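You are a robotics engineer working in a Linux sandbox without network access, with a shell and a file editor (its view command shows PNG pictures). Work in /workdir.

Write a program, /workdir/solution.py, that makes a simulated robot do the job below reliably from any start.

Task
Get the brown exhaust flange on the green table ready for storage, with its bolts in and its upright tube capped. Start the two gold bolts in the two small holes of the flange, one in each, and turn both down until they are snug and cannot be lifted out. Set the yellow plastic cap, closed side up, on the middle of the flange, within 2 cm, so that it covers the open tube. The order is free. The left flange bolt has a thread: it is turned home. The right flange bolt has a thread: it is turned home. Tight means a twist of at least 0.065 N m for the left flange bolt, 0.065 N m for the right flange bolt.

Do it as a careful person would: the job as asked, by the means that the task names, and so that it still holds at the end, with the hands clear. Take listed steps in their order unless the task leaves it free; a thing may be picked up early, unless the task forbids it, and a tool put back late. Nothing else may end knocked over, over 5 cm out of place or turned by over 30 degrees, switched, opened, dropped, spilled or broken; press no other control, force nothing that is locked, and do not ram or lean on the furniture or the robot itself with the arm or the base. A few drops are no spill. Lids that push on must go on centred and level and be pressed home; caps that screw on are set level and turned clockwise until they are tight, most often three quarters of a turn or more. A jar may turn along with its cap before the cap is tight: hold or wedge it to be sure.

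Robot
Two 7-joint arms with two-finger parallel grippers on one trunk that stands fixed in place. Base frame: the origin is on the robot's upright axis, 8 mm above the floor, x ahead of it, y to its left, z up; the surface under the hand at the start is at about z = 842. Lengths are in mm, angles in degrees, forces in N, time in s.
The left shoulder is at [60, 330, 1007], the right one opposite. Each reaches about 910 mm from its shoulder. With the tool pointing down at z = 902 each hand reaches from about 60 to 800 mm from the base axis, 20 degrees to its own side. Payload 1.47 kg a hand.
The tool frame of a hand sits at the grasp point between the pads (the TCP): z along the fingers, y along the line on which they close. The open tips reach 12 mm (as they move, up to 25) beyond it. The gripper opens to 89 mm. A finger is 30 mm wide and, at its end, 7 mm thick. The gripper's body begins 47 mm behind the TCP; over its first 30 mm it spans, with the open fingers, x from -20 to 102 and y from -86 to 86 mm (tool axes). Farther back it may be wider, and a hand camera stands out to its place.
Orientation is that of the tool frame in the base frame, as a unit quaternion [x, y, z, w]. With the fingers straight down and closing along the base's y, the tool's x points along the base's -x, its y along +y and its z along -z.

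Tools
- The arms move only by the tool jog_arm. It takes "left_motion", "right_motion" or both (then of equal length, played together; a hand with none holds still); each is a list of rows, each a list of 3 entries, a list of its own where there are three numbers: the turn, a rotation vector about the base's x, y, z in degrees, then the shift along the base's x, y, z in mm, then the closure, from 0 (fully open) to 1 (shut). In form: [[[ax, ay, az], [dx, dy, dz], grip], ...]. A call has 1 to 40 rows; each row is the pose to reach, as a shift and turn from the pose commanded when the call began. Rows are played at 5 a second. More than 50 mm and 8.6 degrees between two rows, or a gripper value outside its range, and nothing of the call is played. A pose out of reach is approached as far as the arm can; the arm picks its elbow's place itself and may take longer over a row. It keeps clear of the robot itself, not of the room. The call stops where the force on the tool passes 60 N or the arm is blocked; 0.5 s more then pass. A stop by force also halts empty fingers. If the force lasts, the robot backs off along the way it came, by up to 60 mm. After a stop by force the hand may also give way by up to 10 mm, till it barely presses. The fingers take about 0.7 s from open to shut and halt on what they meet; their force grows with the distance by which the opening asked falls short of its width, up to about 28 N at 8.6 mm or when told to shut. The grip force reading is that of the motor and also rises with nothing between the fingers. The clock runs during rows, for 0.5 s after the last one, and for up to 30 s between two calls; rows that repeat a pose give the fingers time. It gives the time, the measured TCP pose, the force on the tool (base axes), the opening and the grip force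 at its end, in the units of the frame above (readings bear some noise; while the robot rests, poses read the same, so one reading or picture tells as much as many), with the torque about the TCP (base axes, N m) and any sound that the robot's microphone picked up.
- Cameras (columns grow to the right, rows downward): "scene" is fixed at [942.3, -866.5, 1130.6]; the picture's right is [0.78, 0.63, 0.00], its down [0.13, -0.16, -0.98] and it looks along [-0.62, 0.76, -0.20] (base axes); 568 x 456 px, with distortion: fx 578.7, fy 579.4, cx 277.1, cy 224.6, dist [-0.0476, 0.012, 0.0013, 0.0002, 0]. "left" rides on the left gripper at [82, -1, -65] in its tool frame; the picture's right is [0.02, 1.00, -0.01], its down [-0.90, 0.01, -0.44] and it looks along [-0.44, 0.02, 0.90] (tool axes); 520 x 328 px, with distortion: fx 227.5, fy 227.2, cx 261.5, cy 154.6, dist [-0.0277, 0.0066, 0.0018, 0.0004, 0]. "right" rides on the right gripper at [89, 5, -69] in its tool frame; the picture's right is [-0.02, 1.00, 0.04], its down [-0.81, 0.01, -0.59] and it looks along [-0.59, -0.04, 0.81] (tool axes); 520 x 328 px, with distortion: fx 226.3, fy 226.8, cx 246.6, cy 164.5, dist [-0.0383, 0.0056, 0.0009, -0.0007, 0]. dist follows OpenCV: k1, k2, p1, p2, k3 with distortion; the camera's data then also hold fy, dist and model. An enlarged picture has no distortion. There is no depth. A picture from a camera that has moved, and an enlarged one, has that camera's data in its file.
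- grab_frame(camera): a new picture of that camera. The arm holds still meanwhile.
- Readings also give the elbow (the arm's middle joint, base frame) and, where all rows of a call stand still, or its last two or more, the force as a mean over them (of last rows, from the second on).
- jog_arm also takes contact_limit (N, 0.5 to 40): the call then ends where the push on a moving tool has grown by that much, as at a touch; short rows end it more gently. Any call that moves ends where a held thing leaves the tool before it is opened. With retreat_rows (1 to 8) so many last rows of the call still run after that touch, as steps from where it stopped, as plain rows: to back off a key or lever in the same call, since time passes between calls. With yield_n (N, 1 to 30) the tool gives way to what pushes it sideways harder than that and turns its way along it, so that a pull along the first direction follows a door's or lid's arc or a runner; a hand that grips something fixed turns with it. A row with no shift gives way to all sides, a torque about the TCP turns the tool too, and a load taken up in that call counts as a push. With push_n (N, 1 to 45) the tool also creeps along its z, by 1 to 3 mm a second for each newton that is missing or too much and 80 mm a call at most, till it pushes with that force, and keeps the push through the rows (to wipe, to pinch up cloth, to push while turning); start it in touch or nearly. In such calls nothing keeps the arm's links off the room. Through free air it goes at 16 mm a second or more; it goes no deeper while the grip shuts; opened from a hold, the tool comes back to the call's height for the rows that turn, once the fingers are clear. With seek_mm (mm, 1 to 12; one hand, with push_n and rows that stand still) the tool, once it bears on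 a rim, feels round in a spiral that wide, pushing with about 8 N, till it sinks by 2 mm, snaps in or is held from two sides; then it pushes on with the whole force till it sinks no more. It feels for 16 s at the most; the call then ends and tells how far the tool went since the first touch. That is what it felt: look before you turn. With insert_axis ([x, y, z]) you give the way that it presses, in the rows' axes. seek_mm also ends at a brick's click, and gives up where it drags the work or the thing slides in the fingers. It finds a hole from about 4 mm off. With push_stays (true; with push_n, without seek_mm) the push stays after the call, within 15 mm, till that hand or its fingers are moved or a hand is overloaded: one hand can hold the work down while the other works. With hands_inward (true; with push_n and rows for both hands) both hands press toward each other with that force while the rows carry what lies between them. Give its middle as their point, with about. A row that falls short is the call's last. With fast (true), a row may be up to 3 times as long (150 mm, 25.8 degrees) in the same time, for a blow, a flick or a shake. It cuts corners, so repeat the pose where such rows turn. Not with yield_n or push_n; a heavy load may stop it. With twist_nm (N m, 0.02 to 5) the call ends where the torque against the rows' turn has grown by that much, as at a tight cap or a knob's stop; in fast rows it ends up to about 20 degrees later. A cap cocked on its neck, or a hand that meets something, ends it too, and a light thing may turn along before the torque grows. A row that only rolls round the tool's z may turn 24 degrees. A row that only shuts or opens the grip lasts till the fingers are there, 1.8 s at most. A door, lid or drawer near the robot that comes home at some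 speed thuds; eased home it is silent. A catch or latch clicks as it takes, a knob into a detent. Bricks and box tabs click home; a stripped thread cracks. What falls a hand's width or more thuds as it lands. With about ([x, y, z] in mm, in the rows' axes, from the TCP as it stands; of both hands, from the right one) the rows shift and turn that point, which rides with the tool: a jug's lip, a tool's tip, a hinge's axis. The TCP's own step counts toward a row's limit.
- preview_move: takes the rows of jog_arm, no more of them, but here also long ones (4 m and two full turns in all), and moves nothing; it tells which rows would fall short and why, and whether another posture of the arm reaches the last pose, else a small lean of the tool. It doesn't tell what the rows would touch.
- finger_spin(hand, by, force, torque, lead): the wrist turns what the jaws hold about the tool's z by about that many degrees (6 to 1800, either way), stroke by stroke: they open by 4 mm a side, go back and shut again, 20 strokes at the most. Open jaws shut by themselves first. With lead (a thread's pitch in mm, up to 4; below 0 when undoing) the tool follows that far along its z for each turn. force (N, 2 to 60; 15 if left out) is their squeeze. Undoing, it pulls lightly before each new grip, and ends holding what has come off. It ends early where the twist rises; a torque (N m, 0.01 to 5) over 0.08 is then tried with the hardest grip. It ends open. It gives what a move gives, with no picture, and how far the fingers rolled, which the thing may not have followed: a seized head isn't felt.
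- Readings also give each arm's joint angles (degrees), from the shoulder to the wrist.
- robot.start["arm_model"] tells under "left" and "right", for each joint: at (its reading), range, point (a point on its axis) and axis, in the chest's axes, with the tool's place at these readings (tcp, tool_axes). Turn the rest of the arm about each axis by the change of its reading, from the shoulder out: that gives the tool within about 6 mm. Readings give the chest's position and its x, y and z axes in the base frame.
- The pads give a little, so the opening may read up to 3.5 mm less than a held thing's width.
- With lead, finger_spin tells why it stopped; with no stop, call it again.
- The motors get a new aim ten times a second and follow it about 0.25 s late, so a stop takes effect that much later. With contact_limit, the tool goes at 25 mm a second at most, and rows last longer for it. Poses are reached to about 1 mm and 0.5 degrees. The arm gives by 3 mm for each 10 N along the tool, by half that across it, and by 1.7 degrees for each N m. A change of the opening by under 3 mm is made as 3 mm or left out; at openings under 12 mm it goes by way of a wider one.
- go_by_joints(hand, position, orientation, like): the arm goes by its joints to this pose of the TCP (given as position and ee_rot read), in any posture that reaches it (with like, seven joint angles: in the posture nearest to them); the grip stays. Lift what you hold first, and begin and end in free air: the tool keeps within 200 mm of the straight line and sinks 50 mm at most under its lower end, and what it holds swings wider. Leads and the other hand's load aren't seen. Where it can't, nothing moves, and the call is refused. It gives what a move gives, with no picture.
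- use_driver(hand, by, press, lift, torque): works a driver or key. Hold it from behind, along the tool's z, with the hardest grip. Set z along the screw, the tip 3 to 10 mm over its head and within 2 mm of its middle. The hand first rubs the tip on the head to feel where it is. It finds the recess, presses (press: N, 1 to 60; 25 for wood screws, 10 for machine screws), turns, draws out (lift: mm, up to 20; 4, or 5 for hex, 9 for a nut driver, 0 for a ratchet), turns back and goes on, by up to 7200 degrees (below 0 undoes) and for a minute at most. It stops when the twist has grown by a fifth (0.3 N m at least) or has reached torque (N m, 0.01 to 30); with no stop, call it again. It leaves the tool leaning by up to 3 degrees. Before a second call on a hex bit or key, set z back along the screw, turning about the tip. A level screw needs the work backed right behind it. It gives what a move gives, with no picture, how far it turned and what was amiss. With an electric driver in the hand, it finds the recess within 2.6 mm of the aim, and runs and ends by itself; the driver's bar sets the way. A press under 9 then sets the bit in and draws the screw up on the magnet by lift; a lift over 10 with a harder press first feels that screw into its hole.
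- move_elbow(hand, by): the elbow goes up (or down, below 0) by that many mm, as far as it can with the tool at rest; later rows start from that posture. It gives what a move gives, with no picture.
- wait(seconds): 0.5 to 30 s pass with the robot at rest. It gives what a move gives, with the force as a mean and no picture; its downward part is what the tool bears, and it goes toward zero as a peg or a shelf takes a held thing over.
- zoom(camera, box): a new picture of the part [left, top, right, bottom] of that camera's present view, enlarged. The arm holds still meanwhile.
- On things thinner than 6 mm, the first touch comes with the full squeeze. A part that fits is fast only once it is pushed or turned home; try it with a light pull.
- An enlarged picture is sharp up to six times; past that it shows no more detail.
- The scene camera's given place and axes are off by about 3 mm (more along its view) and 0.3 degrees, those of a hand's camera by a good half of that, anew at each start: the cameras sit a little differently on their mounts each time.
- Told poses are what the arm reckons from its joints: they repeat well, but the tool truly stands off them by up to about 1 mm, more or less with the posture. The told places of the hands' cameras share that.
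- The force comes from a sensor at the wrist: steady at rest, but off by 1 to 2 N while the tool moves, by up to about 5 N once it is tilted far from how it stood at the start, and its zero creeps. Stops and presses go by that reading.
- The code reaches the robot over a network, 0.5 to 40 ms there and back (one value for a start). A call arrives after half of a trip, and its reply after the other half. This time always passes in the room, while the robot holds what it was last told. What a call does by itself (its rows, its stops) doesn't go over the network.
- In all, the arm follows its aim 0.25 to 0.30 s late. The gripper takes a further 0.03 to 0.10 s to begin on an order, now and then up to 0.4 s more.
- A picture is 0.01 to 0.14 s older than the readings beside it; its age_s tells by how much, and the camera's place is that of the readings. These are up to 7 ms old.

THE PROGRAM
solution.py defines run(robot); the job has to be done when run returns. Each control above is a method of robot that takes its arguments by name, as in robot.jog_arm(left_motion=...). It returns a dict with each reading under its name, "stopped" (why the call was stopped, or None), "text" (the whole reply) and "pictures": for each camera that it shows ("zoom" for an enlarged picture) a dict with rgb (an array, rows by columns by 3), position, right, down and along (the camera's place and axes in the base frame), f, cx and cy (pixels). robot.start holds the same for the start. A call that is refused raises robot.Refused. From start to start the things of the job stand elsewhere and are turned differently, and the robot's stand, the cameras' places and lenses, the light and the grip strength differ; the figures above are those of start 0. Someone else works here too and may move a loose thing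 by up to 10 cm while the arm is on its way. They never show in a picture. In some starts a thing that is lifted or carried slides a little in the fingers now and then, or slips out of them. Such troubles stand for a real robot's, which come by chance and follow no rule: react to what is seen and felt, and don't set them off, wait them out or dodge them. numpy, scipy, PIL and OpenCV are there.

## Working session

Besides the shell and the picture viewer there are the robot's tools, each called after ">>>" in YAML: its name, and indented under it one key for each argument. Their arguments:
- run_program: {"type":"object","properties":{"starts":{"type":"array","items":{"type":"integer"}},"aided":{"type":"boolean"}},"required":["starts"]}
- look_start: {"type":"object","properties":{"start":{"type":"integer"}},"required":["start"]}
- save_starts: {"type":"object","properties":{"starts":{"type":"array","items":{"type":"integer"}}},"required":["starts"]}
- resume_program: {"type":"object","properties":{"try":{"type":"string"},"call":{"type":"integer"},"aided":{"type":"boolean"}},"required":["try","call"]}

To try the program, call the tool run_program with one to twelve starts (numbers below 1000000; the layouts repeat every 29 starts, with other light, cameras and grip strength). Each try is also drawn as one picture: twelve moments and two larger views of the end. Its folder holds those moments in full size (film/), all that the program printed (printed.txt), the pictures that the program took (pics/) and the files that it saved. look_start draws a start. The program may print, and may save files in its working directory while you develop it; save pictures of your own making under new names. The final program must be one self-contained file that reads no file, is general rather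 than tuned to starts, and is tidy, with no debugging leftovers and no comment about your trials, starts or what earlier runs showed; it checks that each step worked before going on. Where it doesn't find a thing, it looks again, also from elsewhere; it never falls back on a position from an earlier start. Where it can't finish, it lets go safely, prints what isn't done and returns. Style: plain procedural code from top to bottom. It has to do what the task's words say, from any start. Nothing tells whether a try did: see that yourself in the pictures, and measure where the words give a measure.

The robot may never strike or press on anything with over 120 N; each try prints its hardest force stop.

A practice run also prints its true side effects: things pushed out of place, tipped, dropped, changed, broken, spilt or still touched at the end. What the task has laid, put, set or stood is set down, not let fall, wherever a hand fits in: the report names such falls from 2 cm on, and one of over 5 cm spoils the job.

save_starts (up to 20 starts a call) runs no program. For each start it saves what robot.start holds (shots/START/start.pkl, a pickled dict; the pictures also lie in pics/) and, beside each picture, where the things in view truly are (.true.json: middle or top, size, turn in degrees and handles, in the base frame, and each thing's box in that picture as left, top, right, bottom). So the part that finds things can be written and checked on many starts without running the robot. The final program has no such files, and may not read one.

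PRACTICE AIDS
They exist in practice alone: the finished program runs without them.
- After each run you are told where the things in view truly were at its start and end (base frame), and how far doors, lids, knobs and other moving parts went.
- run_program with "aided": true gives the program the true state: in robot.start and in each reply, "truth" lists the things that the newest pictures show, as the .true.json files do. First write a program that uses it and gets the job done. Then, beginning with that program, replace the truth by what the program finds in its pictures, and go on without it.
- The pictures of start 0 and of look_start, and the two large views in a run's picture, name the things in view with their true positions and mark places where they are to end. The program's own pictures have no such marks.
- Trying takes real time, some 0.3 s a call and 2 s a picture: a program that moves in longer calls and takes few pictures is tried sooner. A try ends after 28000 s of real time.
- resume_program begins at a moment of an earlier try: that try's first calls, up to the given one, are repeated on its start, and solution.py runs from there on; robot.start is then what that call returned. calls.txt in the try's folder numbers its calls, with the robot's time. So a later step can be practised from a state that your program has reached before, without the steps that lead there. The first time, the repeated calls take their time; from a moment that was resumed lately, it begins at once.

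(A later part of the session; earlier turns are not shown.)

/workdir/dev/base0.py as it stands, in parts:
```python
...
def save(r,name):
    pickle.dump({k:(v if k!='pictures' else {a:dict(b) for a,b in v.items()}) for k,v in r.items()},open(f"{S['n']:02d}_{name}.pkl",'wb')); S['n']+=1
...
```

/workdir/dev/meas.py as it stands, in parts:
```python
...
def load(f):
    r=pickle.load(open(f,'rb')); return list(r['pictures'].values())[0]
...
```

>>> run_program:
  starts: [116,117,118,119,120,121,122,123,124,125]
  aided: false

```text
start 116: the program ran to its end; ended at 406 s after 245 calls; force stops 0; side effects: none; picture: runs/029_start116/film.png
truly, at the start (base frame, mm): exhaust flange middle [533.0, -207.0, 869.0], turned -64.0 degrees; reservoir cap middle [638.0, -404.0, 850.0], turned 90.0 degrees; fourth spark plug middle [471.0, -485.0, 979.0], turned 23.0 degrees; third spark plug middle [387.0, -521.0, 979.0], turned 23.0 degrees; second spark plug middle [303.0, -558.0, 979.0], turned 23.0 degrees; cylinder head middle [329.0, -503.0, 904.0], turned 23.0 degrees; left flange bolt middle [468.0, -251.0, 857.0], turned -48.0 degrees; right flange bolt middle [634.0, -329.0, 857.0], turned -48.0 degrees
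truly, at the end (base frame, mm): exhaust flange middle [535.0, -207.0, 869.0], turned -66.0 degrees; reservoir cap middle [535.0, -207.0, 905.0], turned 105.0 degrees; left flange bolt middle [512.0, -155.0, 863.0], turned -43.0 degrees; right flange bolt middle [557.0, -260.0, 863.0], turned -39.0 degrees; fourth spark plug middle [471.0, -485.0, 979.0], turned 23.0 degrees; feeler gauge middle [764.0, -174.0, 847.0], turned 100.0 degrees; connecting rod middle [823.0, -282.0, 853.0], turned 20.0 degrees; third spark plug middle [387.0, -521.0, 979.0], turned 23.0 degrees; bearing shell middle [763.0, 32.0, 851.0], turned -65.0 degrees; cylinder head middle [329.0, -503.0, 904.0], turned 23.0 degrees; m-ten bolt middle [722.0, -507.0, 860.0], turned 67.0 degrees; m-ten bolt middle [685.0, -527.0, 860.0], turned 25.0 degrees; second spark plug middle [303.0, -558.0, 979.0], turned 23.0 degrees; spanner middle [887.0, -374.0, 845.0], turned 36.0 degrees; m-ten bolt middle [774.0, -530.0, 860.0], turned 15.0 degrees; m-ten bolt middle [724.0, -565.0, 860.0], turned 58.0 degrees
done

start 117: the program ran to its end; ended at 496 s after 306 calls; force stops 0; side effects: none; picture: runs/029_start117/film.png
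truly, at the start (base frame, mm): exhaust flange middle [641.0, -59.0, 881.0], turned 22.0 degrees; reservoir cap middle [606.0, -434.0, 862.0], turned -115.0 degrees; third spark plug middle [444.0, -417.0, 991.0], turned 46.0 degrees; fourth spark plug middle [508.0, -351.0, 991.0], turned 46.0 degrees; second spark plug middle [380.0, -483.0, 991.0], turned 46.0 degrees; left flange bolt middle [509.0, -165.0, 869.0], turned -41.0 degrees; cylinder head middle [384.0, -422.0, 916.0], turned 46.0 degrees; first spark plug middle [316.0, -549.0, 991.0], turned 46.0 degrees; feeler gauge middle [744.0, 1.0, 859.0], turned -28.0 degrees
truly, at the end (base frame, mm): exhaust flange middle [630.0, -64.0, 881.0], turned 22.0 degrees; reservoir cap middle [629.0, -64.0, 917.0], turned -31.0 degrees; right flange bolt middle [683.0, -43.0, 875.0], turned 20.0 degrees; left flange bolt middle [577.0, -86.0, 875.0], turned -35.0 degrees; feeler gauge middle [744.0, 1.0, 859.0], turned -28.0 degrees; fourth spark plug middle [508.0, -351.0, 991.0], turned 46.0 degrees; bearing shell middle [824.0, 97.0, 863.0], turned -132.0 degrees; connecting rod middle [868.0, -223.0, 865.0], turned 51.0 degrees; m-ten bolt middle [804.0, -374.0, 872.0], turned 20.0 degrees; third spark plug middle [444.0, -417.0, 991.0], turned 46.0 degrees; m-ten bolt middle [753.0, -413.0, 872.0], turned 22.0 degrees
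the cap: the cap is no longer where it was
done

start 118: the program ran to its end; ended at 450 s after 277 calls; force stops 0; side effects: none; picture: runs/029_start118/film.png
truly, at the start (base frame, mm): exhaust flange middle [600.0, -226.0, 869.0], turned -116.0 degrees; reservoir cap middle [645.0, -461.0, 850.0], turned -75.0 degrees; third spark plug middle [455.0, -568.0, 979.0], turned 38.0 degrees; second spark plug middle [382.0, -624.0, 979.0], turned 38.0 degrees; fourth spark plug middle [528.0, -512.0, 979.0], turned 38.0 degrees; cylinder head middle [394.0, -564.0, 904.0], turned 38.0 degrees; first spark plug middle [309.0, -680.0, 979.0], turned 38.0 degrees; left flange bolt middle [457.0, -286.0, 857.0], turned -45.0 degrees; bearing shell middle [732.0, 10.0, 851.0], turned 42.0 degrees; feeler gauge middle [692.0, -141.0, 847.0], turned 77.0 degrees; right flange bolt middle [627.0, -357.0, 857.0], turned -45.0 degrees; bolt dish middle [603.0, -642.0, 851.0], turned 33.0 degrees; m-ten bolt middle [688.0, -543.0, 860.0], turned 49.0 degrees
truly, at the end (base frame, mm): exhaust flange middle [603.0, -220.0, 869.0], turned -125.0 degrees; reservoir cap middle [603.0, -220.0, 905.0], turned -76.0 degrees; left flange bolt middle [570.0, -267.0, 863.0], turned -35.0 degrees; right flange bolt middle [636.0, -174.0, 863.0], turned -59.0 degrees; feeler gauge middle [692.0, -141.0, 847.0], turned 77.0 degrees; fourth spark plug middle [528.0, -512.0, 979.0], turned 38.0 degrees; connecting rod middle [831.0, -344.0, 853.0], turned 62.0 degrees; bearing shell middle [732.0, 10.0, 851.0], turned 42.0 degrees; m-ten bolt middle [728.0, -516.0, 860.0], turned 49.0 degrees; third spark plug middle [455.0, -568.0, 979.0], turned 38.0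 degrees; m-ten bolt middle [688.0, -543.0, 860.0], turned 49.0 degrees; m-ten bolt middle [763.0, -546.0, 860.0], turned 17.0 degrees; cylinder head middle [394.0, -564.0, 904.0], turned 38.0 degrees; m-ten bolt middle [732.0, -598.0, 860.0], turned 69.0 degrees
done

start 119: the program ran to its end; ended at 453 s after 267 calls; force stops 0; side effects: none; picture: runs/029_start119/film.png
truly, at the start (base frame, mm): exhaust flange middle [622.0, -197.0, 871.0], turned 163.0 degrees; reservoir cap middle [693.0, -459.0, 851.0], turned 17.0 degrees; fourth spark plug middle [469.0, -477.0, 980.0], turned 36.0 degrees; third spark plug middle [395.0, -531.0, 980.0], turned 36.0 degrees; second spark plug middle [321.0, -586.0, 980.0], turned 36.0 degrees; cylinder head middle [334.0, -526.0, 906.0], turned 36.0 degrees; left flange bolt middle [481.0, -255.0, 859.0], turned -48.0 degrees; first spark plug middle [247.0, -640.0, 980.0], turned 36.0 degrees
truly, at the end (base frame, mm): exhaust flange middle [632.0, -198.0, 871.0], turned 160.0 degrees; reservoir cap middle [634.0, -197.0, 906.0], turned 49.0 degrees; right flange bolt middle [686.0, -218.0, 864.0], turned -22.0 degrees; left flange bolt middle [579.0, -178.0, 864.0], turned -47.0 degrees; connecting rod middle [778.0, -307.0, 854.0], turned 27.0 degrees; feeler gauge middle [824.0, -162.0, 849.0], turned 56.0 degrees; bearing shell middle [760.0, 25.0, 853.0], turned 85.0 degrees; fourth spark plug middle [469.0, -477.0, 980.0], turned 36.0 degrees; m-ten bolt middle [746.0, -503.0, 861.0], turned 69.0 degrees; m-ten bolt middle [716.0, -539.0, 861.0], turned 52.0 degrees; third spark plug middle [395.0, -531.0, 980.0], turned 36.0 degrees; m-ten bolt middle [777.0, -548.0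, 861.0], turned 19.0 degrees; spanner middle [917.0, -442.0, 847.0], turned 21.0 degrees; m-ten bolt middle [735.0, -586.0, 861.0], turned 45.0 degrees
done

start 120: the program ran to its end; ended at 516 s after 328 calls; force stops 0; side effects: none; picture: runs/029_start120/film.png
truly, at the start (base frame, mm): exhaust flange middle [391.0, -445.0, 868.0], turned -154.0 degrees; reservoir cap middle [261.0, -747.0, 849.0], turned -80.0 degrees; fourth spark plug middle [189.0, -576.0, 978.0], turned 22.0 degrees; left flange bolt middle [266.0, -459.0, 856.0], turned -85.0 degrees; right flange bolt middle [352.0, -621.0, 856.0], turned -85.0 degrees; third spark plug middle [104.0, -610.0, 978.0], turned 22.0 degrees; connecting rod middle [544.0, -694.0, 852.0], turned -24.0 degrees; feeler gauge middle [621.0, -587.0, 846.0], turned 74.0 degrees; bearing shell middle [665.0, -398.0, 851.0], turned 48.0 degrees; second spark plug middle [18.0, -645.0, 978.0], turned 22.0 degrees; m-ten bolt middle [338.0, -809.0, 859.0], turned -51.0 degrees; cylinder head middle [46.0, -590.0, 903.0], turned 22.0 degrees
truly, at the end (base frame, mm): exhaust flange middle [396.0, -443.0, 868.0], turned -164.0 degrees; reservoir cap middle [396.0, -444.0, 904.0], turned 24.0 degrees; left flange bolt middle [451.0, -427.0, 862.0], turned -108.0 degrees; right flange bolt middle [341.0, -459.0, 862.0], turned -56.0 degrees; fourth spark plug middle [189.0, -576.0, 978.0], turned 22.0 degrees; feeler gauge middle [621.0, -587.0, 846.0], turned 74.0 degrees; bearing shell middle [665.0, -398.0, 851.0], turned 48.0 degrees; third spark plug middle [104.0, -610.0, 978.0], turned 22.0 degrees; connecting rod middle [544.0, -694.0, 852.0], turned -24.0 degrees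; cylinder head middle [46.0, -590.0, 903.0], turned 22.0 degrees; m-ten bolt middle [338.0, -809.0, 859.0], turned -51.0 degrees; m-ten bolt middle [283.0, -807.0, 859.0], turned -25.0 degrees; second spark plug middle [18.0, -645.0, 978.0], turned 22.0 degrees
done

start 121: the program ran to its end; ended at 472 s after 280 calls; force stops 0; side effects: none; picture: runs/029_start121/film.png
truly, at the start (base frame, mm): exhaust flange middle [702.0, -109.0, 876.0], turned -36.0 degrees; reservoir cap middle [613.0, -186.0, 857.0], turned -23.0 degrees; second spark plug middle [445.0, -495.0, 986.0], turned 23.0 degrees; third spark plug middle [529.0, -459.0, 986.0], turned 23.0 degrees; cylinder head middle [471.0, -440.0, 911.0], turned 23.0 degrees; first spark plug middle [360.0, -532.0, 986.0], turned 23.0 degrees; left flange bolt middle [543.0, -205.0, 864.0], turned -43.0 degrees; fourth spark plug middle [614.0, -423.0, 986.0], turned 23.0 degrees; right flange bolt middle [716.0, -269.0, 864.0], turned -43.0 degrees; bearing shell middle [767.0, 47.0, 858.0], turned 45.0 degrees
truly, at the end (base frame, mm): exhaust flange middle [681.0, -115.0, 876.0], turned -45.0 degrees; reservoir cap middle [681.0, -115.0, 912.0], turned -35.0 degrees; left flange bolt middle [641.0, -75.0, 870.0], turned -37.0 degrees; right flange bolt middle [721.0, -156.0, 870.0], turned -40.0 degrees; bearing shell middle [767.0, 47.0, 858.0], turned 45.0 degrees; feeler gauge middle [859.0, -77.0, 854.0], turned 98.0 degrees; connecting rod middle [850.0, -269.0, 860.0], turned 93.0 degrees; fourth spark plug middle [614.0, -423.0, 986.0], turned 23.0 degrees; third spark plug middle [529.0, -459.0, 986.0], turned 23.0 degrees; m-ten bolt middle [820.0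, -434.0, 867.0], turned 71.0 degrees; cylinder head middle [471.0, -440.0, 911.0], turned 23.0 degrees; m-ten bolt middle [796.0, -472.0, 867.0], turned 14.0 degrees; spanner middle [983.0, -347.0, 852.0], turned -115.0 degrees; second spark plug middle [445.0, -495.0, 986.0], turned 23.0 degrees; m-ten bolt middle [871.0, -465.0, 867.0], turned 75.0 degrees
done

start 122: the program ran to its end; ended at 466 s after 275 calls; force stops 0; side effects: none; picture: runs/029_start122/film.png
truly, at the start (base frame, mm): exhaust flange middle [662.0, -122.0, 877.0], turned -116.0 degrees; reservoir cap middle [689.0, -421.0, 858.0], turned 36.0 degrees; third spark plug middle [448.0, -495.0, 987.0], turned 34.0 degrees; fourth spark plug middle [524.0, -443.0, 987.0], turned 34.0 degrees; second spark plug middle [372.0, -547.0, 987.0], turned 34.0 degrees; cylinder head middle [387.0, -488.0, 912.0], turned 34.0 degrees; first spark plug middle [296.0, -599.0, 987.0], turned 34.0 degrees; left flange bolt middle [507.0, -225.0, 865.0], turned -45.0 degrees; bolt dish middle [646.0, -598.0, 858.0], turned 59.0 degrees; right flange bolt middle [676.0, -297.0, 865.0], turned -45.0 degrees; m-ten bolt middle [751.0, -499.0, 868.0], turned 45.0 degrees; bearing shell middle [762.0, 28.0, 859.0], turned 49.0 degrees; m-ten bolt middle [777.0, -455.0, 868.0], turned 101.0 degrees; tappet tray middle [481.0, -797.0, 861.0], turned -10.0 degrees; m-ten bolt middle [773.0, -542.0, 868.0], turned 68.0 degrees
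truly, at the end (base frame, mm): exhaust flange middle [666.0, -118.0, 877.0], turned -120.0 degrees; reservoir cap middle [666.0, -118.0, 913.0], turned 66.0 degrees; left flange bolt middle [638.0, -167.0, 871.0], turned -43.0 degrees; right flange bolt middle [694.0, -68.0, 871.0], turned -55.0 degrees; bearing shell middle [762.0, 28.0, 859.0], turned 49.0 degrees; feeler gauge middle [839.0, -66.0, 855.0], turned 154.0 degrees; connecting rod middle [803.0, -264.0, 861.0], turned 32.0 degrees; fourth spark plug middle [524.0, -443.0, 987.0], turned 34.0 degrees; m-ten bolt middle [777.0, -455.0, 868.0], turned 101.0 degrees; m-ten bolt middle [751.0, -499.0, 868.0], turned 45.0 degrees; third spark plug middle [448.0, -495.0, 987.0], turned 34.0 degrees
done

start 123: the program ran to its end; ended at 438 s after 259 calls; force stops 0; side effects: none; picture: runs/029_start123/film.png
truly, at the start (base frame, mm): exhaust flange middle [573.0, 123.0, 876.0], turned 78.0 degrees; reservoir cap middle [768.0, -1.0, 856.0], turned 176.0 degrees; fourth spark plug middle [610.0, -159.0, 985.0], turned 90.0 degrees; third spark plug middle [610.0, -251.0, 985.0], turned 90.0 degrees; left flange bolt middle [513.0, -24.0, 864.0], turned -5.0 degrees; cylinder head middle [570.0, -297.0, 911.0], turned 90.0 degrees; second spark plug middle [610.0, -343.0, 985.0], turned 90.0 degrees; feeler gauge middle [628.0, 242.0, 854.0], turned 165.0 degrees; bearing shell middle [563.0, 418.0, 857.0], turned 105.0 degrees; first spark plug middle [610.0, -435.0, 985.0], turned 90.0 degrees; right flange bolt middle [689.0, 31.0, 864.0], turned -5.0 degrees
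truly, at the end (base frame, mm): exhaust flange middle [576.0, 121.0, 876.0], turned 70.0 degrees; reservoir cap middle [575.0, 121.0, 911.0], turned -168.0 degrees; right flange bolt middle [595.0, 174.0, 869.0], turned -3.0 degrees; left flange bolt middle [556.0, 68.0, 869.0], turned -1.0 degrees; feeler gauge middle [628.0, 242.0, 854.0], turned 165.0 degrees; connecting rod middle [766.0, 224.0, 859.0], turned 98.0 degrees; fourth spark plug middle [610.0, -159.0, 985.0], turned 90.0 degrees; second spark plug middle [610.0, -343.0, 985.0], turned 90.0 degrees; third spark plug middle [610.0, -251.0, 985.0], turned 90.0 degrees; cylinder head middle [570.0, -297.0, 911.0], turned 90.0 degrees; bearing shell middle [563.0, 418.0, 857.0], turned 105.0 degrees; m-ten bolt middle [863.0, -27.0, 866.0], turned 63.0 degrees; m-ten bolt middle [862.0, -74.0, 866.0], turned 37.0 degrees; m-ten bolt middle [921.0, -31.0, 866.0], turned 39.0 degrees; spanner middle [973.0, 148.0, 851.0], turned 142.0 degrees
done

start 124: the program ran to its end; ended at 427 s after 255 calls; force stops 0; side effects: none; picture: runs/029_start124/film.png
truly, at the start (base frame, mm): exhaust flange middle [516.0, 138.0, 873.0], turned -19.0 degrees; reservoir cap middle [765.0, 27.0, 853.0], turned 59.0 degrees; left flange bolt middle [522.0, 32.0, 861.0], turned 3.0 degrees; feeler gauge middle [569.0, 298.0, 851.0], turned 148.0 degrees; bearing shell middle [484.0, 414.0, 855.0], turned 96.0 degrees; third spark plug middle [674.0, -184.0, 982.0], turned 76.0 degrees; fourth spark plug middle [696.0, -95.0, 982.0], turned 76.0 degrees; cylinder head middle [624.0, -219.0, 908.0], turned 76.0 degrees; second spark plug middle [652.0, -273.0, 982.0], turned 76.0 degrees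; right flange bolt middle [688.0, 111.0, 861.0], turned 3.0 degrees; first spark plug middle [630.0, -363.0, 982.0], turned 76.0 degrees; connecting rod middle [757.0, 308.0, 856.0], turned 119.0 degrees
truly, at the end (base frame, mm): exhaust flange middle [517.0, 136.0, 873.0], turned -20.0 degrees; reservoir cap middle [517.0, 136.0, 908.0], turned 96.0 degrees; left flange bolt middle [463.0, 155.0, 866.0], turned 13.0 degrees; right flange bolt middle [571.0, 116.0, 866.0], turned 64.0 degrees; feeler gauge middle [569.0, 298.0, 851.0], turned 148.0 degrees; first spark plug middle [630.0, -363.0, 982.0], turned 76.0 degrees; fourth spark plug middle [696.0, -95.0, 982.0], turned 76.0 degrees; bearing shell middle [484.0, 414.0, 855.0], turned 96.0 degrees; second spark plug middle [652.0, -273.0, 982.0], turned 76.0 degrees; connecting rod middle [757.0, 308.0, 856.0], turned 119.0 degrees; third spark plug middle [674.0, -184.0, 982.0], turned 76.0 degrees; cylinder head middle [624.0, -219.0, 908.0], turned 76.0 degrees; m-ten bolt middle [884.0, 84.0, 863.0], turned 39.0 degrees; m-ten bolt middle [889.0, 30.0, 863.0], turned 118.0 degrees
done

start 125: the program ran to its end; ended at 438 s after 267 calls; force stops 0; side effects: none; picture: runs/029_start125/film.png
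truly, at the start (base frame, mm): exhaust flange middle [691.0, -181.0, 875.0], turned 56.0 degrees; reservoir cap middle [749.0, -361.0, 855.0], turned 155.0 degrees; fourth spark plug middle [557.0, -410.0, 984.0], turned 48.0 degrees; third spark plug middle [496.0, -478.0, 984.0], turned 48.0 degrees; left flange bolt middle [538.0, -220.0, 863.0], turned -39.0 degrees; cylinder head middle [435.0, -486.0, 910.0], turned 48.0 degrees; second spark plug middle [434.0, -547.0, 984.0], turned 48.0 degrees; first spark plug middle [373.0, -616.0, 984.0], turned 48.0 degrees
truly, at the end (base frame, mm): exhaust flange middle [693.0, -181.0, 875.0], turned 54.0 degrees; reservoir cap middle [694.0, -181.0, 910.0], turned 169.0 degrees; left flange bolt middle [660.0, -227.0, 868.0], turned -57.0 degrees; right flange bolt middle [727.0, -135.0, 868.0], turned -60.0 degrees; connecting rod middle [837.0, -230.0, 858.0], turned 96.0 degrees; fourth spark plug middle [557.0, -410.0, 984.0], turned 48.0 degrees; feeler gauge middle [836.0, 17.0, 853.0], turned 74.0 degrees; m-ten bolt middle [824.0, -419.0, 865.0], turned 80.0 degrees; m-ten bolt middle [793.0, -462.0, 865.0], turned 41.0 degrees; third spark plug middle [496.0, -478.0, 984.0], turned 48.0 degrees; m-ten bolt middle [885.0, -452.0, 865.0], turned 69.0 degrees; spanner middle [1012.0, -268.0, 850.0], turned 102.0 degrees; m-ten bolt middle [846.0, -486.0, 865.0], turned 40.0 degrees; bearing shell middle [809.0, 138.0, 857.0], turned 19.0 degrees; cylinder head middle [435.0, -486.0, 910.0], turned 48.0 degrees; bolt dish middle [717.0, -564.0, 856.0], turned 43.0 degrees
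done
```

View /workdir/runs/029_start117/film.png

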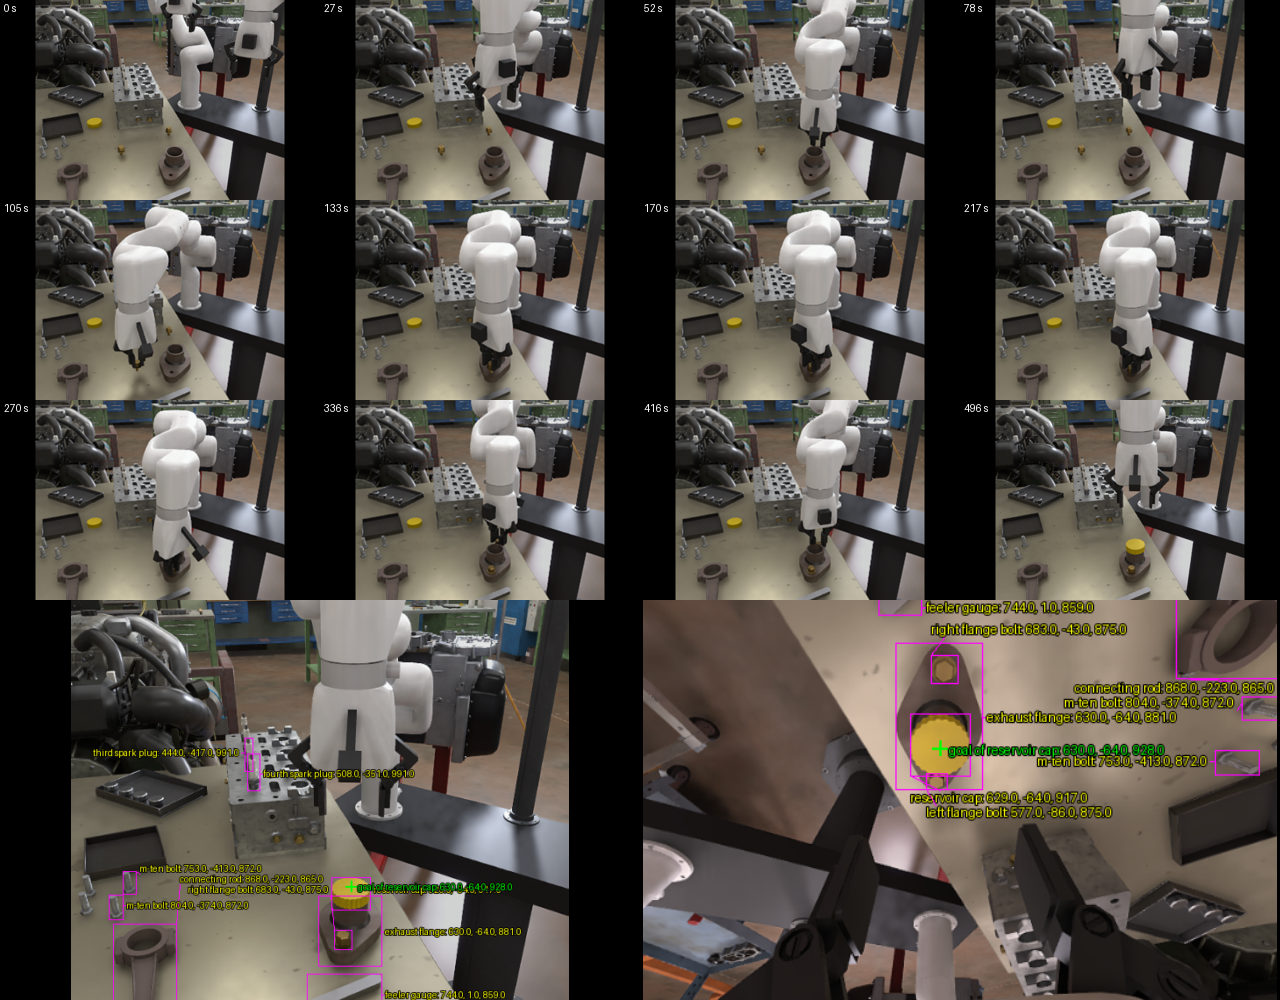

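```bash
cd /workdir && ls runs/029_start117 runs/029_start117/film && ls runs/029_start117/pics | tail -5
```

```text
runs/029_start117:
calls.txt
film
film.png
pics
printed.txt
solution.py

runs/029_start117/film:
00_0s.png
01_27s.png
02_52s.png
03_78s.png
04_105s.png
05_133s.png
06_170s.png
07_217s.png
08_270s.png
09_336s.png
10_416s.png
11_496s.png
342_zoom.png
347_zoom.json
347_zoom.png
348_zoom.json
348_zoom.png
```

>>> run_program:
  starts: [126,127,128,129,130,131,132,133,134,135]
  aided: false

```text
start 126: the program ran to its end; ended at 477 s after 289 calls; force stops 0; side effects: none; picture: runs/030_start126/film.png
truly, at the start (base frame, mm): exhaust flange middle [615.0, -214.0, 872.0], turned -1.0 degrees; reservoir cap middle [706.0, -443.0, 852.0], turned -99.0 degrees; third spark plug middle [438.0, -500.0, 981.0], turned 24.0 degrees; second spark plug middle [354.0, -538.0, 981.0], turned 24.0 degrees; cylinder head middle [380.0, -483.0, 907.0], turned 24.0 degrees; fourth spark plug middle [522.0, -463.0, 981.0], turned 24.0 degrees; first spark plug middle [270.0, -576.0, 981.0], turned 24.0 degrees; left flange bolt middle [496.0, -271.0, 860.0], turned -50.0 degrees; right flange bolt middle [660.0, -355.0, 860.0], turned -50.0 degrees; bearing shell middle [788.0, 9.0, 854.0], turned 76.0 degrees
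truly, at the end (base frame, mm): exhaust flange middle [628.0, -214.0, 872.0], turned -9.0 degrees; reservoir cap middle [628.0, -215.0, 907.0], turned -84.0 degrees; right flange bolt middle [684.0, -223.0, 865.0], turned -9.0 degrees; left flange bolt middle [572.0, -205.0, 865.0], turned -64.0 degrees; connecting rod middle [797.0, -310.0, 855.0], turned 54.0 degrees; fourth spark plug middle [522.0, -463.0, 981.0], turned 24.0 degrees; feeler gauge middle [857.0, -167.0, 849.0], turned 126.0 degrees; bearing shell middle [788.0, 9.0, 854.0], turned 76.0 degrees; third spark plug middle [438.0, -500.0, 981.0], turned 24.0 degrees; m-ten bolt middle [742.0, -518.0, 862.0], turned 94.0 degrees; cylinder head middle [380.0, -483.0, 907.0], turned 24.0 degrees; m-ten bolt middle [715.0, -553.0, 862.0], turned 13.0 degrees; m-ten bolt middle [774.0, -559.0, 862.0], turned 15.0 degrees; second spark plug middle [354.0, -538.0, 981.0], turned 24.0 degrees; spanner middle [920.0, -457.0, 848.0], turned -115.0 degrees
done

start 127: the program ran to its end; ended at 460 s after 266 calls; force stops 0; side effects: none; picture: runs/030_start127/film.png
truly, at the start (base frame, mm): exhaust flange middle [576.0, -65.0, 877.0], turned 22.0 degrees; reservoir cap middle [706.0, -175.0, 858.0], turned 44.0 degrees; fourth spark plug middle [491.0, -374.0, 987.0], turned 44.0 degrees; third spark plug middle [425.0, -438.0, 987.0], turned 44.0 degrees; second spark plug middle [359.0, -502.0, 987.0], turned 44.0 degrees; cylinder head middle [364.0, -441.0, 912.0], turned 44.0 degrees; left flange bolt middle [487.0, -175.0, 865.0], turned -42.0 degrees
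truly, at the end (base frame, mm): exhaust flange middle [588.0, -61.0, 877.0], turned 18.0 degrees; reservoir cap middle [587.0, -62.0, 913.0], turned 59.0 degrees; left flange bolt middle [533.0, -78.0, 871.0], turned -34.0 degrees; right flange bolt middle [642.0, -44.0, 871.0], turned 12.0 degrees; feeler gauge middle [746.0, -37.0, 855.0], turned 74.0 degrees; bearing shell middle [717.0, 72.0, 860.0], turned 122.0 degrees; fourth spark plug middle [491.0, -374.0, 987.0], turned 44.0 degrees; connecting rod middle [842.0, -221.0, 861.0], turned 58.0 degrees; third spark plug middle [425.0, -438.0, 987.0], turned 44.0 degrees; m-ten bolt middle [776.0, -396.0, 868.0], turned 38.0 degrees; m-ten bolt middle [734.0, -426.0, 868.0], turned 59.0 degrees
done

start 128: the program ran to its end; ended at 537 s after 341 calls; force stops 0; side effects: none; picture: runs/030_start128/film.png
truly, at the start (base frame, mm): exhaust flange middle [597.0, -259.0, 877.0], turned 51.0 degrees; reservoir cap middle [607.0, -452.0, 857.0], turned -86.0 degrees; third spark plug middle [354.0, -467.0, 986.0], turned 42.0 degrees; fourth spark plug middle [422.0, -405.0, 986.0], turned 42.0 degrees; second spark plug middle [286.0, -528.0, 986.0], turned 42.0 degrees; first spark plug middle [218.0, -590.0, 986.0], turned 42.0 degrees; cylinder head middle [293.0, -468.0, 912.0], turned 42.0 degrees; left flange bolt middle [456.0, -271.0, 865.0], turned -51.0 degrees; bolt dish middle [563.0, -639.0, 858.0], turned 24.0 degrees; bucket tappet middle [381.0, -742.0, 864.0], turned 90.0 degrees; right flange bolt middle [617.0, -360.0, 865.0], turned -51.0 degrees; m-ten bolt middle [658.0, -556.0, 867.0], turned 36.0 degrees; bucket tappet middle [385.0, -791.0, 864.0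], turned 93.0 degrees; m-ten bolt middle [709.0, -542.0, 867.0], turned 95.0 degrees; m-ten bolt middle [696.0, -594.0, 867.0], turned 63.0 degrees; bearing shell middle [750.0, -69.0, 859.0], turned 0.0 degrees
truly, at the end (base frame, mm): exhaust flange middle [605.0, -255.0, 877.0], turned 45.0 degrees; reservoir cap middle [604.0, -255.0, 912.0], turned -115.0 degrees; right flange bolt middle [645.0, -215.0, 870.0], turned -70.0 degrees; left flange bolt middle [564.0, -295.0, 870.0], turned -57.0 degrees; fourth spark plug middle [422.0, -405.0, 986.0], turned 42.0 degrees; connecting rod middle [768.0, -313.0, 860.0], turned 41.0 degrees; feeler gauge middle [813.0, -159.0, 855.0], turned 108.0 degrees; bearing shell middle [750.0, -69.0, 859.0], turned 0.0 degrees; third spark plug middle [354.0, -467.0, 986.0], turned 42.0 degrees; m-ten bolt middle [709.0, -542.0, 867.0], turned 95.0 degrees; m-ten bolt middle [658.0, -556.0, 867.0], turned 36.0 degrees; m-ten bolt middle [696.0, -594.0, 867.0], turned 63.0 degrees; m-ten bolt middle [740.0, -581.0, 867.0], turned -7.0 degrees; spanner middle [879.0, -469.0, 852.0], turned 28.0 degrees; cylinder head middle [293.0, -468.0, 912.0], turned 42.0 degrees; second spark plug middle [286.0, -528.0, 986.0], turned 42.0 degrees
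the cap: the cap is no longer where it was
done

start 129: the program ran to its end; ended at 510 s after 297 calls; force stops 0; side effects: none; picture: runs/030_start129/film.png
truly, at the start (base frame, mm): exhaust flange middle [584.0, -99.0, 883.0], turned -169.0 degrees; reservoir cap middle [669.0, -234.0, 864.0], turned -49.0 degrees; left flange bolt middle [477.0, -225.0, 871.0], turned -42.0 degrees; third spark plug middle [516.0, -471.0, 993.0], turned 38.0 degrees; second spark plug middle [443.0, -527.0, 993.0], turned 38.0 degrees; cylinder head middle [455.0, -467.0, 918.0], turned 38.0 degrees; fourth spark plug middle [589.0, -415.0, 993.0], turned 38.0 degrees; first spark plug middle [370.0, -583.0, 993.0], turned 38.0 degrees; bearing shell middle [719.0, 68.0, 866.0], turned 102.0 degrees; right flange bolt middle [650.0, -288.0, 871.0], turned -42.0 degrees
truly, at the end (base frame, mm): exhaust flange middle [591.0, -96.0, 883.0], turned -171.0 degrees; reservoir cap middle [591.0, -95.0, 919.0], turned -33.0 degrees; right flange bolt middle [647.0, -87.0, 877.0], turned -54.0 degrees; left flange bolt middle [535.0, -104.0, 877.0], turned -29.0 degrees; bearing shell middle [719.0, 68.0, 866.0], turned 102.0 degrees; feeler gauge middle [813.0, -19.0, 862.0], turned -110.0 degrees; fourth spark plug middle [589.0, -415.0, 993.0], turned 38.0 degrees; connecting rod middle [801.0, -268.0, 867.0], turned 66.0 degrees; third spark plug middle [516.0, -471.0, 993.0], turned 38.0 degrees; cylinder head middle [455.0, -467.0, 918.0], turned 38.0 degrees; m-ten bolt middle [754.0, -448.0, 874.0], turned 10.0 degrees
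done

start 130: the program ran to its end; ended at 433 s after 261 calls; force stops 0; side effects: none; picture: runs/030_start130/film.png
truly, at the start (base frame, mm): exhaust flange middle [579.0, -212.0, 874.0], turned 73.0 degrees; reservoir cap middle [618.0, -494.0, 854.0], turned 163.0 degrees; third spark plug middle [403.0, -554.0, 984.0], turned 42.0 degrees; fourth spark plug middle [471.0, -492.0, 984.0], turned 42.0 degrees; second spark plug middle [335.0, -616.0, 984.0], turned 42.0 degrees; cylinder head middle [342.0, -555.0, 909.0], turned 42.0 degrees; first spark plug middle [266.0, -677.0, 984.0], turned 42.0 degrees; bolt dish middle [551.0, -650.0, 855.0], turned 60.0 degrees; left flange bolt middle [443.0, -283.0, 862.0], turned -50.0 degrees; right flange bolt middle [606.0, -368.0, 862.0], turned -50.0 degrees; m-ten bolt middle [664.0, -577.0, 865.0], turned 74.0 degrees; m-ten bolt middle [693.0, -546.0, 865.0], turned 21.0 degrees; tappet tray middle [346.0, -827.0, 857.0], turned 17.0 degrees; m-ten bolt middle [688.0, -614.0, 865.0], turned 15.0 degrees; bucket tappet middle [424.0, -852.0, 862.0], turned 15.0 degrees; bucket tappet middle [380.0, -868.0, 862.0], turned 18.0 degrees
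truly, at the end (base frame, mm): exhaust flange middle [579.0, -213.0, 874.0], turned 70.0 degrees; reservoir cap middle [579.0, -213.0, 909.0], turned -169.0 degrees; right flange bolt middle [559.0, -266.0, 867.0], turned -38.0 degrees; left flange bolt middle [598.0, -159.0, 867.0], turned 5.0 degrees; feeler gauge middle [711.0, -144.0, 852.0], turned 127.0 degrees; fourth spark plug middle [471.0, -492.0, 984.0], turned 42.0 degrees; connecting rod middle [784.0, -365.0, 857.0], turned 85.0 degrees; bearing shell middle [765.0, 4.0, 856.0], turned 101.0 degrees; third spark plug middle [403.0, -554.0, 984.0], turned 42.0 degrees; m-ten bolt middle [693.0, -546.0, 865.0], turned 21.0 degrees; m-ten bolt middle [664.0, -577.0, 865.0], turned 74.0 degrees; m-ten bolt middle [730.0, -570.0, 865.0], turned 49.0 degrees; cylinder head middle [342.0, -555.0, 909.0], turned 42.0 degrees
done

start 131: the program ran to its end; ended at 433 s after 262 calls; force stops 0; side effects: none; picture: runs/030_start131/film.png
truly, at the start (base frame, mm): exhaust flange middle [630.0, -124.0, 880.0], turned -145.0 degrees; reservoir cap middle [618.0, -419.0, 860.0], turned 133.0 degrees; third spark plug middle [426.0, -429.0, 989.0], turned 53.0 degrees; fourth spark plug middle [482.0, -356.0, 989.0], turned 53.0 degrees; second spark plug middle [370.0, -502.0, 989.0], turned 53.0 degrees; cylinder head middle [366.0, -441.0, 915.0], turned 53.0 degrees; first spark plug middle [314.0, -575.0, 989.0], turned 53.0 degrees; left flange bolt middle [488.0, -201.0, 868.0], turned -45.0 degrees; right flange bolt middle [658.0, -271.0, 868.0], turned -45.0 degrees; bearing shell middle [725.0, 83.0, 862.0], turned 11.0 degrees; bolt dish middle [633.0, -557.0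, 861.0], turned 20.0 degrees; bucket tappet middle [473.0, -673.0, 868.0], turned 101.0 degrees; m-ten bolt middle [740.0, -473.0, 870.0], turned 67.0 degrees; bucket tappet middle [488.0, -720.0, 868.0], turned 104.0 degrees; m-ten bolt middle [758.0, -432.0, 870.0], turned 52.0 degrees; feeler gauge middle [792.0, -122.0, 858.0], turned 56.0 degrees
truly, at the end (base frame, mm): exhaust flange middle [637.0, -118.0, 880.0], turned -151.0 degrees; reservoir cap middle [636.0, -118.0, 915.0], turned -152.0 degrees; left flange bolt middle [587.0, -145.0, 873.0], turned -42.0 degrees; right flange bolt middle [687.0, -91.0, 873.0], turned 25.0 degrees; feeler gauge middle [792.0, -122.0, 858.0], turned 56.0 degrees; fourth spark plug middle [482.0, -356.0, 989.0], turned 53.0 degrees; bearing shell middle [725.0, 83.0, 862.0], turned 11.0 degrees; connecting rod middle [831.0, -265.0, 863.0], turned 60.0 degrees; third spark plug middle [426.0, -429.0, 989.0], turned 53.0 degrees; m-ten bolt middle [758.0, -432.0, 870.0], turned 52.0 degrees; spanner middle [900.0, -349.0, 855.0], turned 75.0 degrees; m-ten bolt middle [740.0, -473.0, 870.0], turned 67.0 degrees; m-ten bolt middle [789.0, -461.0, 870.0], turned 73.0 degrees; cylinder head middle [366.0, -441.0, 915.0], turned 53.0 degrees
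done

start 132: the program ran to its end; ended at 518 s after 315 calls; force stops 0; side effects: none; picture: runs/030_start132/film.png
truly, at the start (base frame, mm): exhaust flange middle [563.0, 256.0, 873.0], turned 178.0 degrees; reservoir cap middle [765.0, 68.0, 853.0], turned 121.0 degrees; left flange bolt middle [563.0, 39.0, 861.0], turned 7.0 degrees; fourth spark plug middle [712.0, -57.0, 982.0], turned 92.0 degrees; third spark plug middle [716.0, -149.0, 982.0], turned 92.0 degrees; cylinder head middle [677.0, -196.0, 908.0], turned 92.0 degrees; second spark plug middle [719.0, -241.0, 982.0], turned 92.0 degrees; right flange bolt middle [724.0, 128.0, 861.0], turned 7.0 degrees; bearing shell middle [495.0, 392.0, 855.0], turned 77.0 degrees; first spark plug middle [722.0, -333.0, 982.0], turned 92.0 degrees
truly, at the end (base frame, mm): exhaust flange middle [570.0, 254.0, 873.0], turned 176.0 degrees; reservoir cap middle [571.0, 255.0, 908.0], turned 177.0 degrees; left flange bolt middle [513.0, 257.0, 866.0], turned 67.0 degrees; right flange bolt middle [627.0, 250.0, 866.0], turned 17.0 degrees; bearing shell middle [495.0, 392.0, 855.0], turned 77.0 degrees; feeler gauge middle [684.0, 387.0, 850.0], turned 142.0 degrees; connecting rod middle [819.0, 269.0, 856.0], turned 75.0 degrees; fourth spark plug middle [712.0, -57.0, 982.0], turned 92.0 degrees; first spark plug middle [722.0, -333.0, 982.0], turned 92.0 degrees; second spark plug middle [719.0, -241.0, 982.0], turned 92.0 degrees; cylinder head middle [677.0, -196.0, 908.0], turned 92.0 degrees; m-ten bolt middle [907.0, 107.0, 863.0], turned 53.0 degrees; third spark plug middle [716.0, -149.0, 982.0], turned 92.0 degrees; shop rag middle [790.0, 570.0, 846.0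], its own corners [[921.0, 510.0, 846.0], [853.0, 696.0, 846.0], [666.0, 628.0, 846.0], [734.0, 443.0, 846.0]], 100% lying open
the cap: the cap slipped out of the fingers
done

start 133: the program ran to its end; ended at 412 s after 242 calls; force stops 0; side effects: none; picture: runs/030_start133/film.png
truly, at the start (base frame, mm): exhaust flange middle [648.0, -84.0, 876.0], turned -35.0 degrees; reservoir cap middle [723.0, -326.0, 857.0], turned 70.0 degrees; left flange bolt middle [475.0, -187.0, 864.0], turned -42.0 degrees; fourth spark plug middle [501.0, -428.0, 986.0], turned 44.0 degrees; third spark plug middle [436.0, -492.0, 986.0], turned 44.0 degrees; cylinder head middle [375.0, -496.0, 911.0], turned 44.0 degrees; second spark plug middle [370.0, -557.0, 986.0], turned 44.0 degrees; right flange bolt middle [649.0, -249.0, 864.0], turned -42.0 degrees
truly, at the end (base frame, mm): exhaust flange middle [653.0, -85.0, 876.0], turned -38.0 degrees; reservoir cap middle [653.0, -85.0, 912.0], turned 101.0 degrees; left flange bolt middle [608.0, -50.0, 870.0], turned -37.0 degrees; right flange bolt middle [698.0, -120.0, 870.0], turned -34.0 degrees; feeler gauge middle [713.0, -14.0, 854.0], turned 136.0 degrees; bearing shell middle [740.0, 60.0, 858.0], turned 67.0 degrees; connecting rod middle [821.0, -153.0, 860.0], turned 68.0 degrees; fourth spark plug middle [501.0, -428.0, 986.0], turned 44.0 degrees; m-ten bolt middle [760.0, -404.0, 867.0], turned 71.0 degrees; m-ten bolt middle [724.0, -443.0, 867.0], turned 89.0 degrees; shop rag middle [1024.0, -6.0, 849.0], its own corners [[1066.0, -144.0, 849.0], [1160.0, 29.0, 850.0], [986.0, 125.0, 849.0], [892.0, -48.0, 850.0]], 100% lying open; m-ten bolt middle [811.0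, -446.0, 867.0], turned 29.0 degrees
done

start 134: the program ran to its end; ended at 430 s after 248 calls; force stops 0; side effects: none; picture: runs/030_start134/film.png
truly, at the start (base frame, mm): exhaust flange middle [632.0, -148.0, 874.0], turned 125.0 degrees; reservoir cap middle [693.0, -477.0, 854.0], turned 96.0 degrees; fourth spark plug middle [503.0, -457.0, 984.0], turned 52.0 degrees; third spark plug middle [446.0, -529.0, 984.0], turned 52.0 degrees; second spark plug middle [389.0, -602.0, 984.0], turned 52.0 degrees; cylinder head middle [386.0, -541.0, 909.0], turned 52.0 degrees; left flange bolt middle [507.0, -244.0, 862.0], turned -47.0 degrees; first spark plug middle [332.0, -674.0, 984.0], turned 52.0 degrees; right flange bolt middle [674.0, -320.0, 862.0], turned -47.0 degrees
truly, at the end (base frame, mm): exhaust flange middle [640.0, -148.0, 874.0], turned 118.0 degrees; reservoir cap middle [640.0, -148.0, 909.0], turned 125.0 degrees; right flange bolt middle [666.0, -199.0, 867.0], turned -45.0 degrees; left flange bolt middle [613.0, -98.0, 867.0], turned -40.0 degrees; feeler gauge middle [796.0, -155.0, 852.0], turned 151.0 degrees; bearing shell middle [778.0, -18.0, 856.0], turned 24.0 degrees; connecting rod middle [852.0, -329.0, 857.0], turned 35.0 degrees; fourth spark plug middle [503.0, -457.0, 984.0], turned 52.0 degrees; m-ten bolt middle [775.0, -483.0, 865.0], turned 2.0 degrees; third spark plug middle [446.0, -529.0, 984.0], turned 52.0 degrees; m-ten bolt middle [740.0, -529.0, 865.0], turned 51.0 degrees
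done

start 135: the program ran to its end; ended at 473 s after 285 calls; force stops 0; side effects: none; picture: runs/030_start135/film.png
truly, at the start (base frame, mm): exhaust flange middle [531.0, -162.0, 874.0], turned -74.0 degrees; reservoir cap middle [622.0, -463.0, 854.0], turned 2.0 degrees; fourth spark plug middle [439.0, -474.0, 984.0], turned 29.0 degrees; third spark plug middle [359.0, -519.0, 984.0], turned 29.0 degrees; second spark plug middle [279.0, -564.0, 984.0], turned 29.0 degrees; cylinder head middle [300.0, -506.0, 909.0], turned 29.0 degrees; left flange bolt middle [452.0, -237.0, 862.0], turned -46.0 degrees; right flange bolt middle [621.0, -310.0, 862.0], turned -46.0 degrees; bolt dish middle [583.0, -596.0, 856.0], turned 49.0 degrees; m-ten bolt middle [678.0, -510.0, 865.0], turned 5.0 degrees; m-ten bolt middle [727.0, -476.0, 865.0], turned 5.0 degrees; bucket tappet middle [487.0, -748.0, 862.0], turned 44.0 degrees; tappet tray middle [405.0, -764.0, 857.0], turned 46.0 degrees; m-ten bolt middle [733.0, -556.0, 865.0], turned 19.0 degrees; bearing shell middle [782.0, 7.0, 855.0], turned 30.0 degrees; feeler gauge middle [753.0, -140.0, 852.0], turned 154.0 degrees
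truly, at the end (base frame, mm): exhaust flange middle [537.0, -160.0, 874.0], turned -77.0 degrees; reservoir cap middle [538.0, -160.0, 909.0], turned -13.0 degrees; right flange bolt middle [550.0, -216.0, 867.0], turned -51.0 degrees; left flange bolt middle [524.0, -105.0, 867.0], turned -73.0 degrees; feeler gauge middle [753.0, -140.0, 852.0], turned 154.0 degrees; connecting rod middle [769.0, -226.0, 857.0], turned 12.0 degrees; fourth spark plug middle [439.0, -474.0, 984.0], turned 29.0 degrees; bearing shell middle [782.0, 7.0, 855.0], turned 30.0 degrees; third spark plug middle [359.0, -519.0, 984.0], turned 29.0 degrees; m-ten bolt middle [727.0, -476.0, 865.0], turned 5.0 degrees; m-ten bolt middle [678.0, -510.0, 865.0], turned 5.0 degrees; cylinder head middle [300.0, -506.0, 909.0], turned 29.0 degrees
done
```

```bash
cd /workdir && tail -60 runs/030_start132/calls.txt | cut -c1-200; ls runs/030_start132/pics | grep png | tail -30 | tr '\n' ' '
```

```text
256 447.8 s jog_arm
257 448.7 s jog_arm
258 449.7 s jog_arm
259 450.6 s jog_arm
260 451.6 s jog_arm
261 452.7 s jog_arm
262 452.7 s zoom
263 452.8 s zoom
264 456.6 s jog_arm
265 456.6 s zoom
266 459.5 s jog_arm
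267 461.1 s jog_arm
268 462.8 s jog_arm
269 465.1 s jog_arm
270 466.4 s move_elbow
271 466.4 s zoom
272 468.5 s jog_arm
273 468.5 s zoom
274 470.2 s jog_arm
275 471.1 s jog_arm
276 472.1 s jog_arm
277 474.2 s jog_arm
278 475.2 s jog_arm
279 476.7 s wait
280 478.1 s jog_arm
281 479.6 s jog_arm
282 481.0 s jog_arm
283 481.0 s grab_frame
284 481.9 s jog_arm
285 481.9 s zoom
286 483.9 s jog_arm
287 483.9 s zoom
288 486.6 s jog_arm
289 488.0 s jog_arm
290 489.6 s jog_arm
291 491.1 s jog_arm
292 491.1 s zoom
293 492.9 s jog_arm
294 492.9 s zoom
295 494.0 s jog_arm
296 494.9 s jog_arm
297 497.2 s jog_arm
298 498.7 s jog_arm
299 501.1 s jog_arm
300 502.6 s jog_arm
301 504.2 s jog_arm
302 505.7 s jog_arm
303 507.1 s jog_arm
304 507.1 s zoom
305 507.1 s zoom
306 509.8 s jog_arm
307 510.6 s jog_arm
308 511.3 s jog_arm
309 512.2 s jog_arm
310 514.2 s jog_arm
311 515.1 s jog_arm
312 516.5 s jog_arm
313 516.5 s zoom
314 516.6 s zoom
315 518.3 s jog_arm
159_left.png 161_left.png 163_left.png 171_zoom.png 173_zoom.png 187_left.png 189_zoom.png 193_zoom.png 197_zoom.png 199_zoom.png 207_zoom.png 208_zoom.png 223_zoom.png 224_zoom.png 280_zoom.png 281_zoom.png 302_zoom.png 303_zoom.png 305_zoom.png 311_zoom.png 313_zoom.png 324_left.png 326_zoom.png 328_zoom.png 333_zoom.png 335_zoom.png 346_zoom.png 347_zoom.png 355_zoom.png 356_zoom.png 
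```

View /workdir/runs/030_start132/film.png

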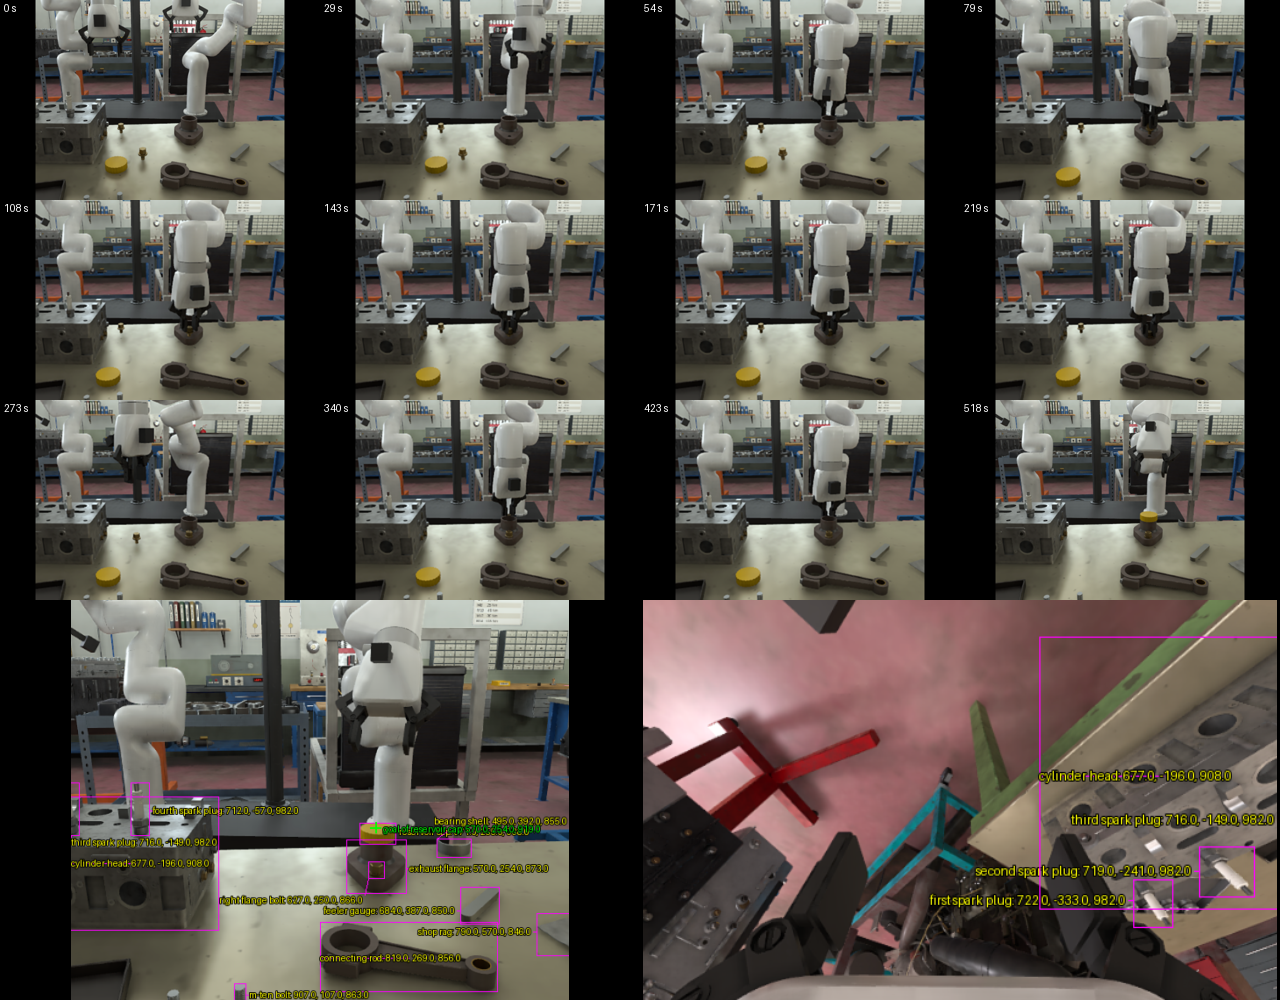

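```bash
cd /workdir && python3 - <<'EOF'
from PIL import Image, ImageDraw
import json
names=['311_zoom','313_zoom','324_left','326_zoom','328_zoom','333_zoom','346_zoom','356_zoom']
W,H=400,252
im=Image.new('RGB',(W*4,H*2))
for i,n in enumerate(names):
    p=Image.open(f'runs/030_start132/pics/{n}.png').convert('RGB').resize((W,H))
    ImageDraw.Draw(p).text((4,4),n,fill='white')
    im.paste(p,(i%4*W,i//4*H))
    j=json.load(open(f'runs/030_start132/pics/{n}.json')); print(n,j.get('position'))
im.save('dev/slip132.png')
EOF
```

```text
311_zoom [818.7, 51.2, 1018.8]
313_zoom [818.0, 52.4, 986.3]
324_left [620.0, 40.4, 1124.0]
326_zoom [618.3, 34.8, 1124.4]
328_zoom [564.3, 81.6, 1124.9]
333_zoom [821.4, 42.0, 1015.1]
346_zoom [515.9, 267.6, 1050.9]
356_zoom [591.7, 247.9, 1092.7]
```

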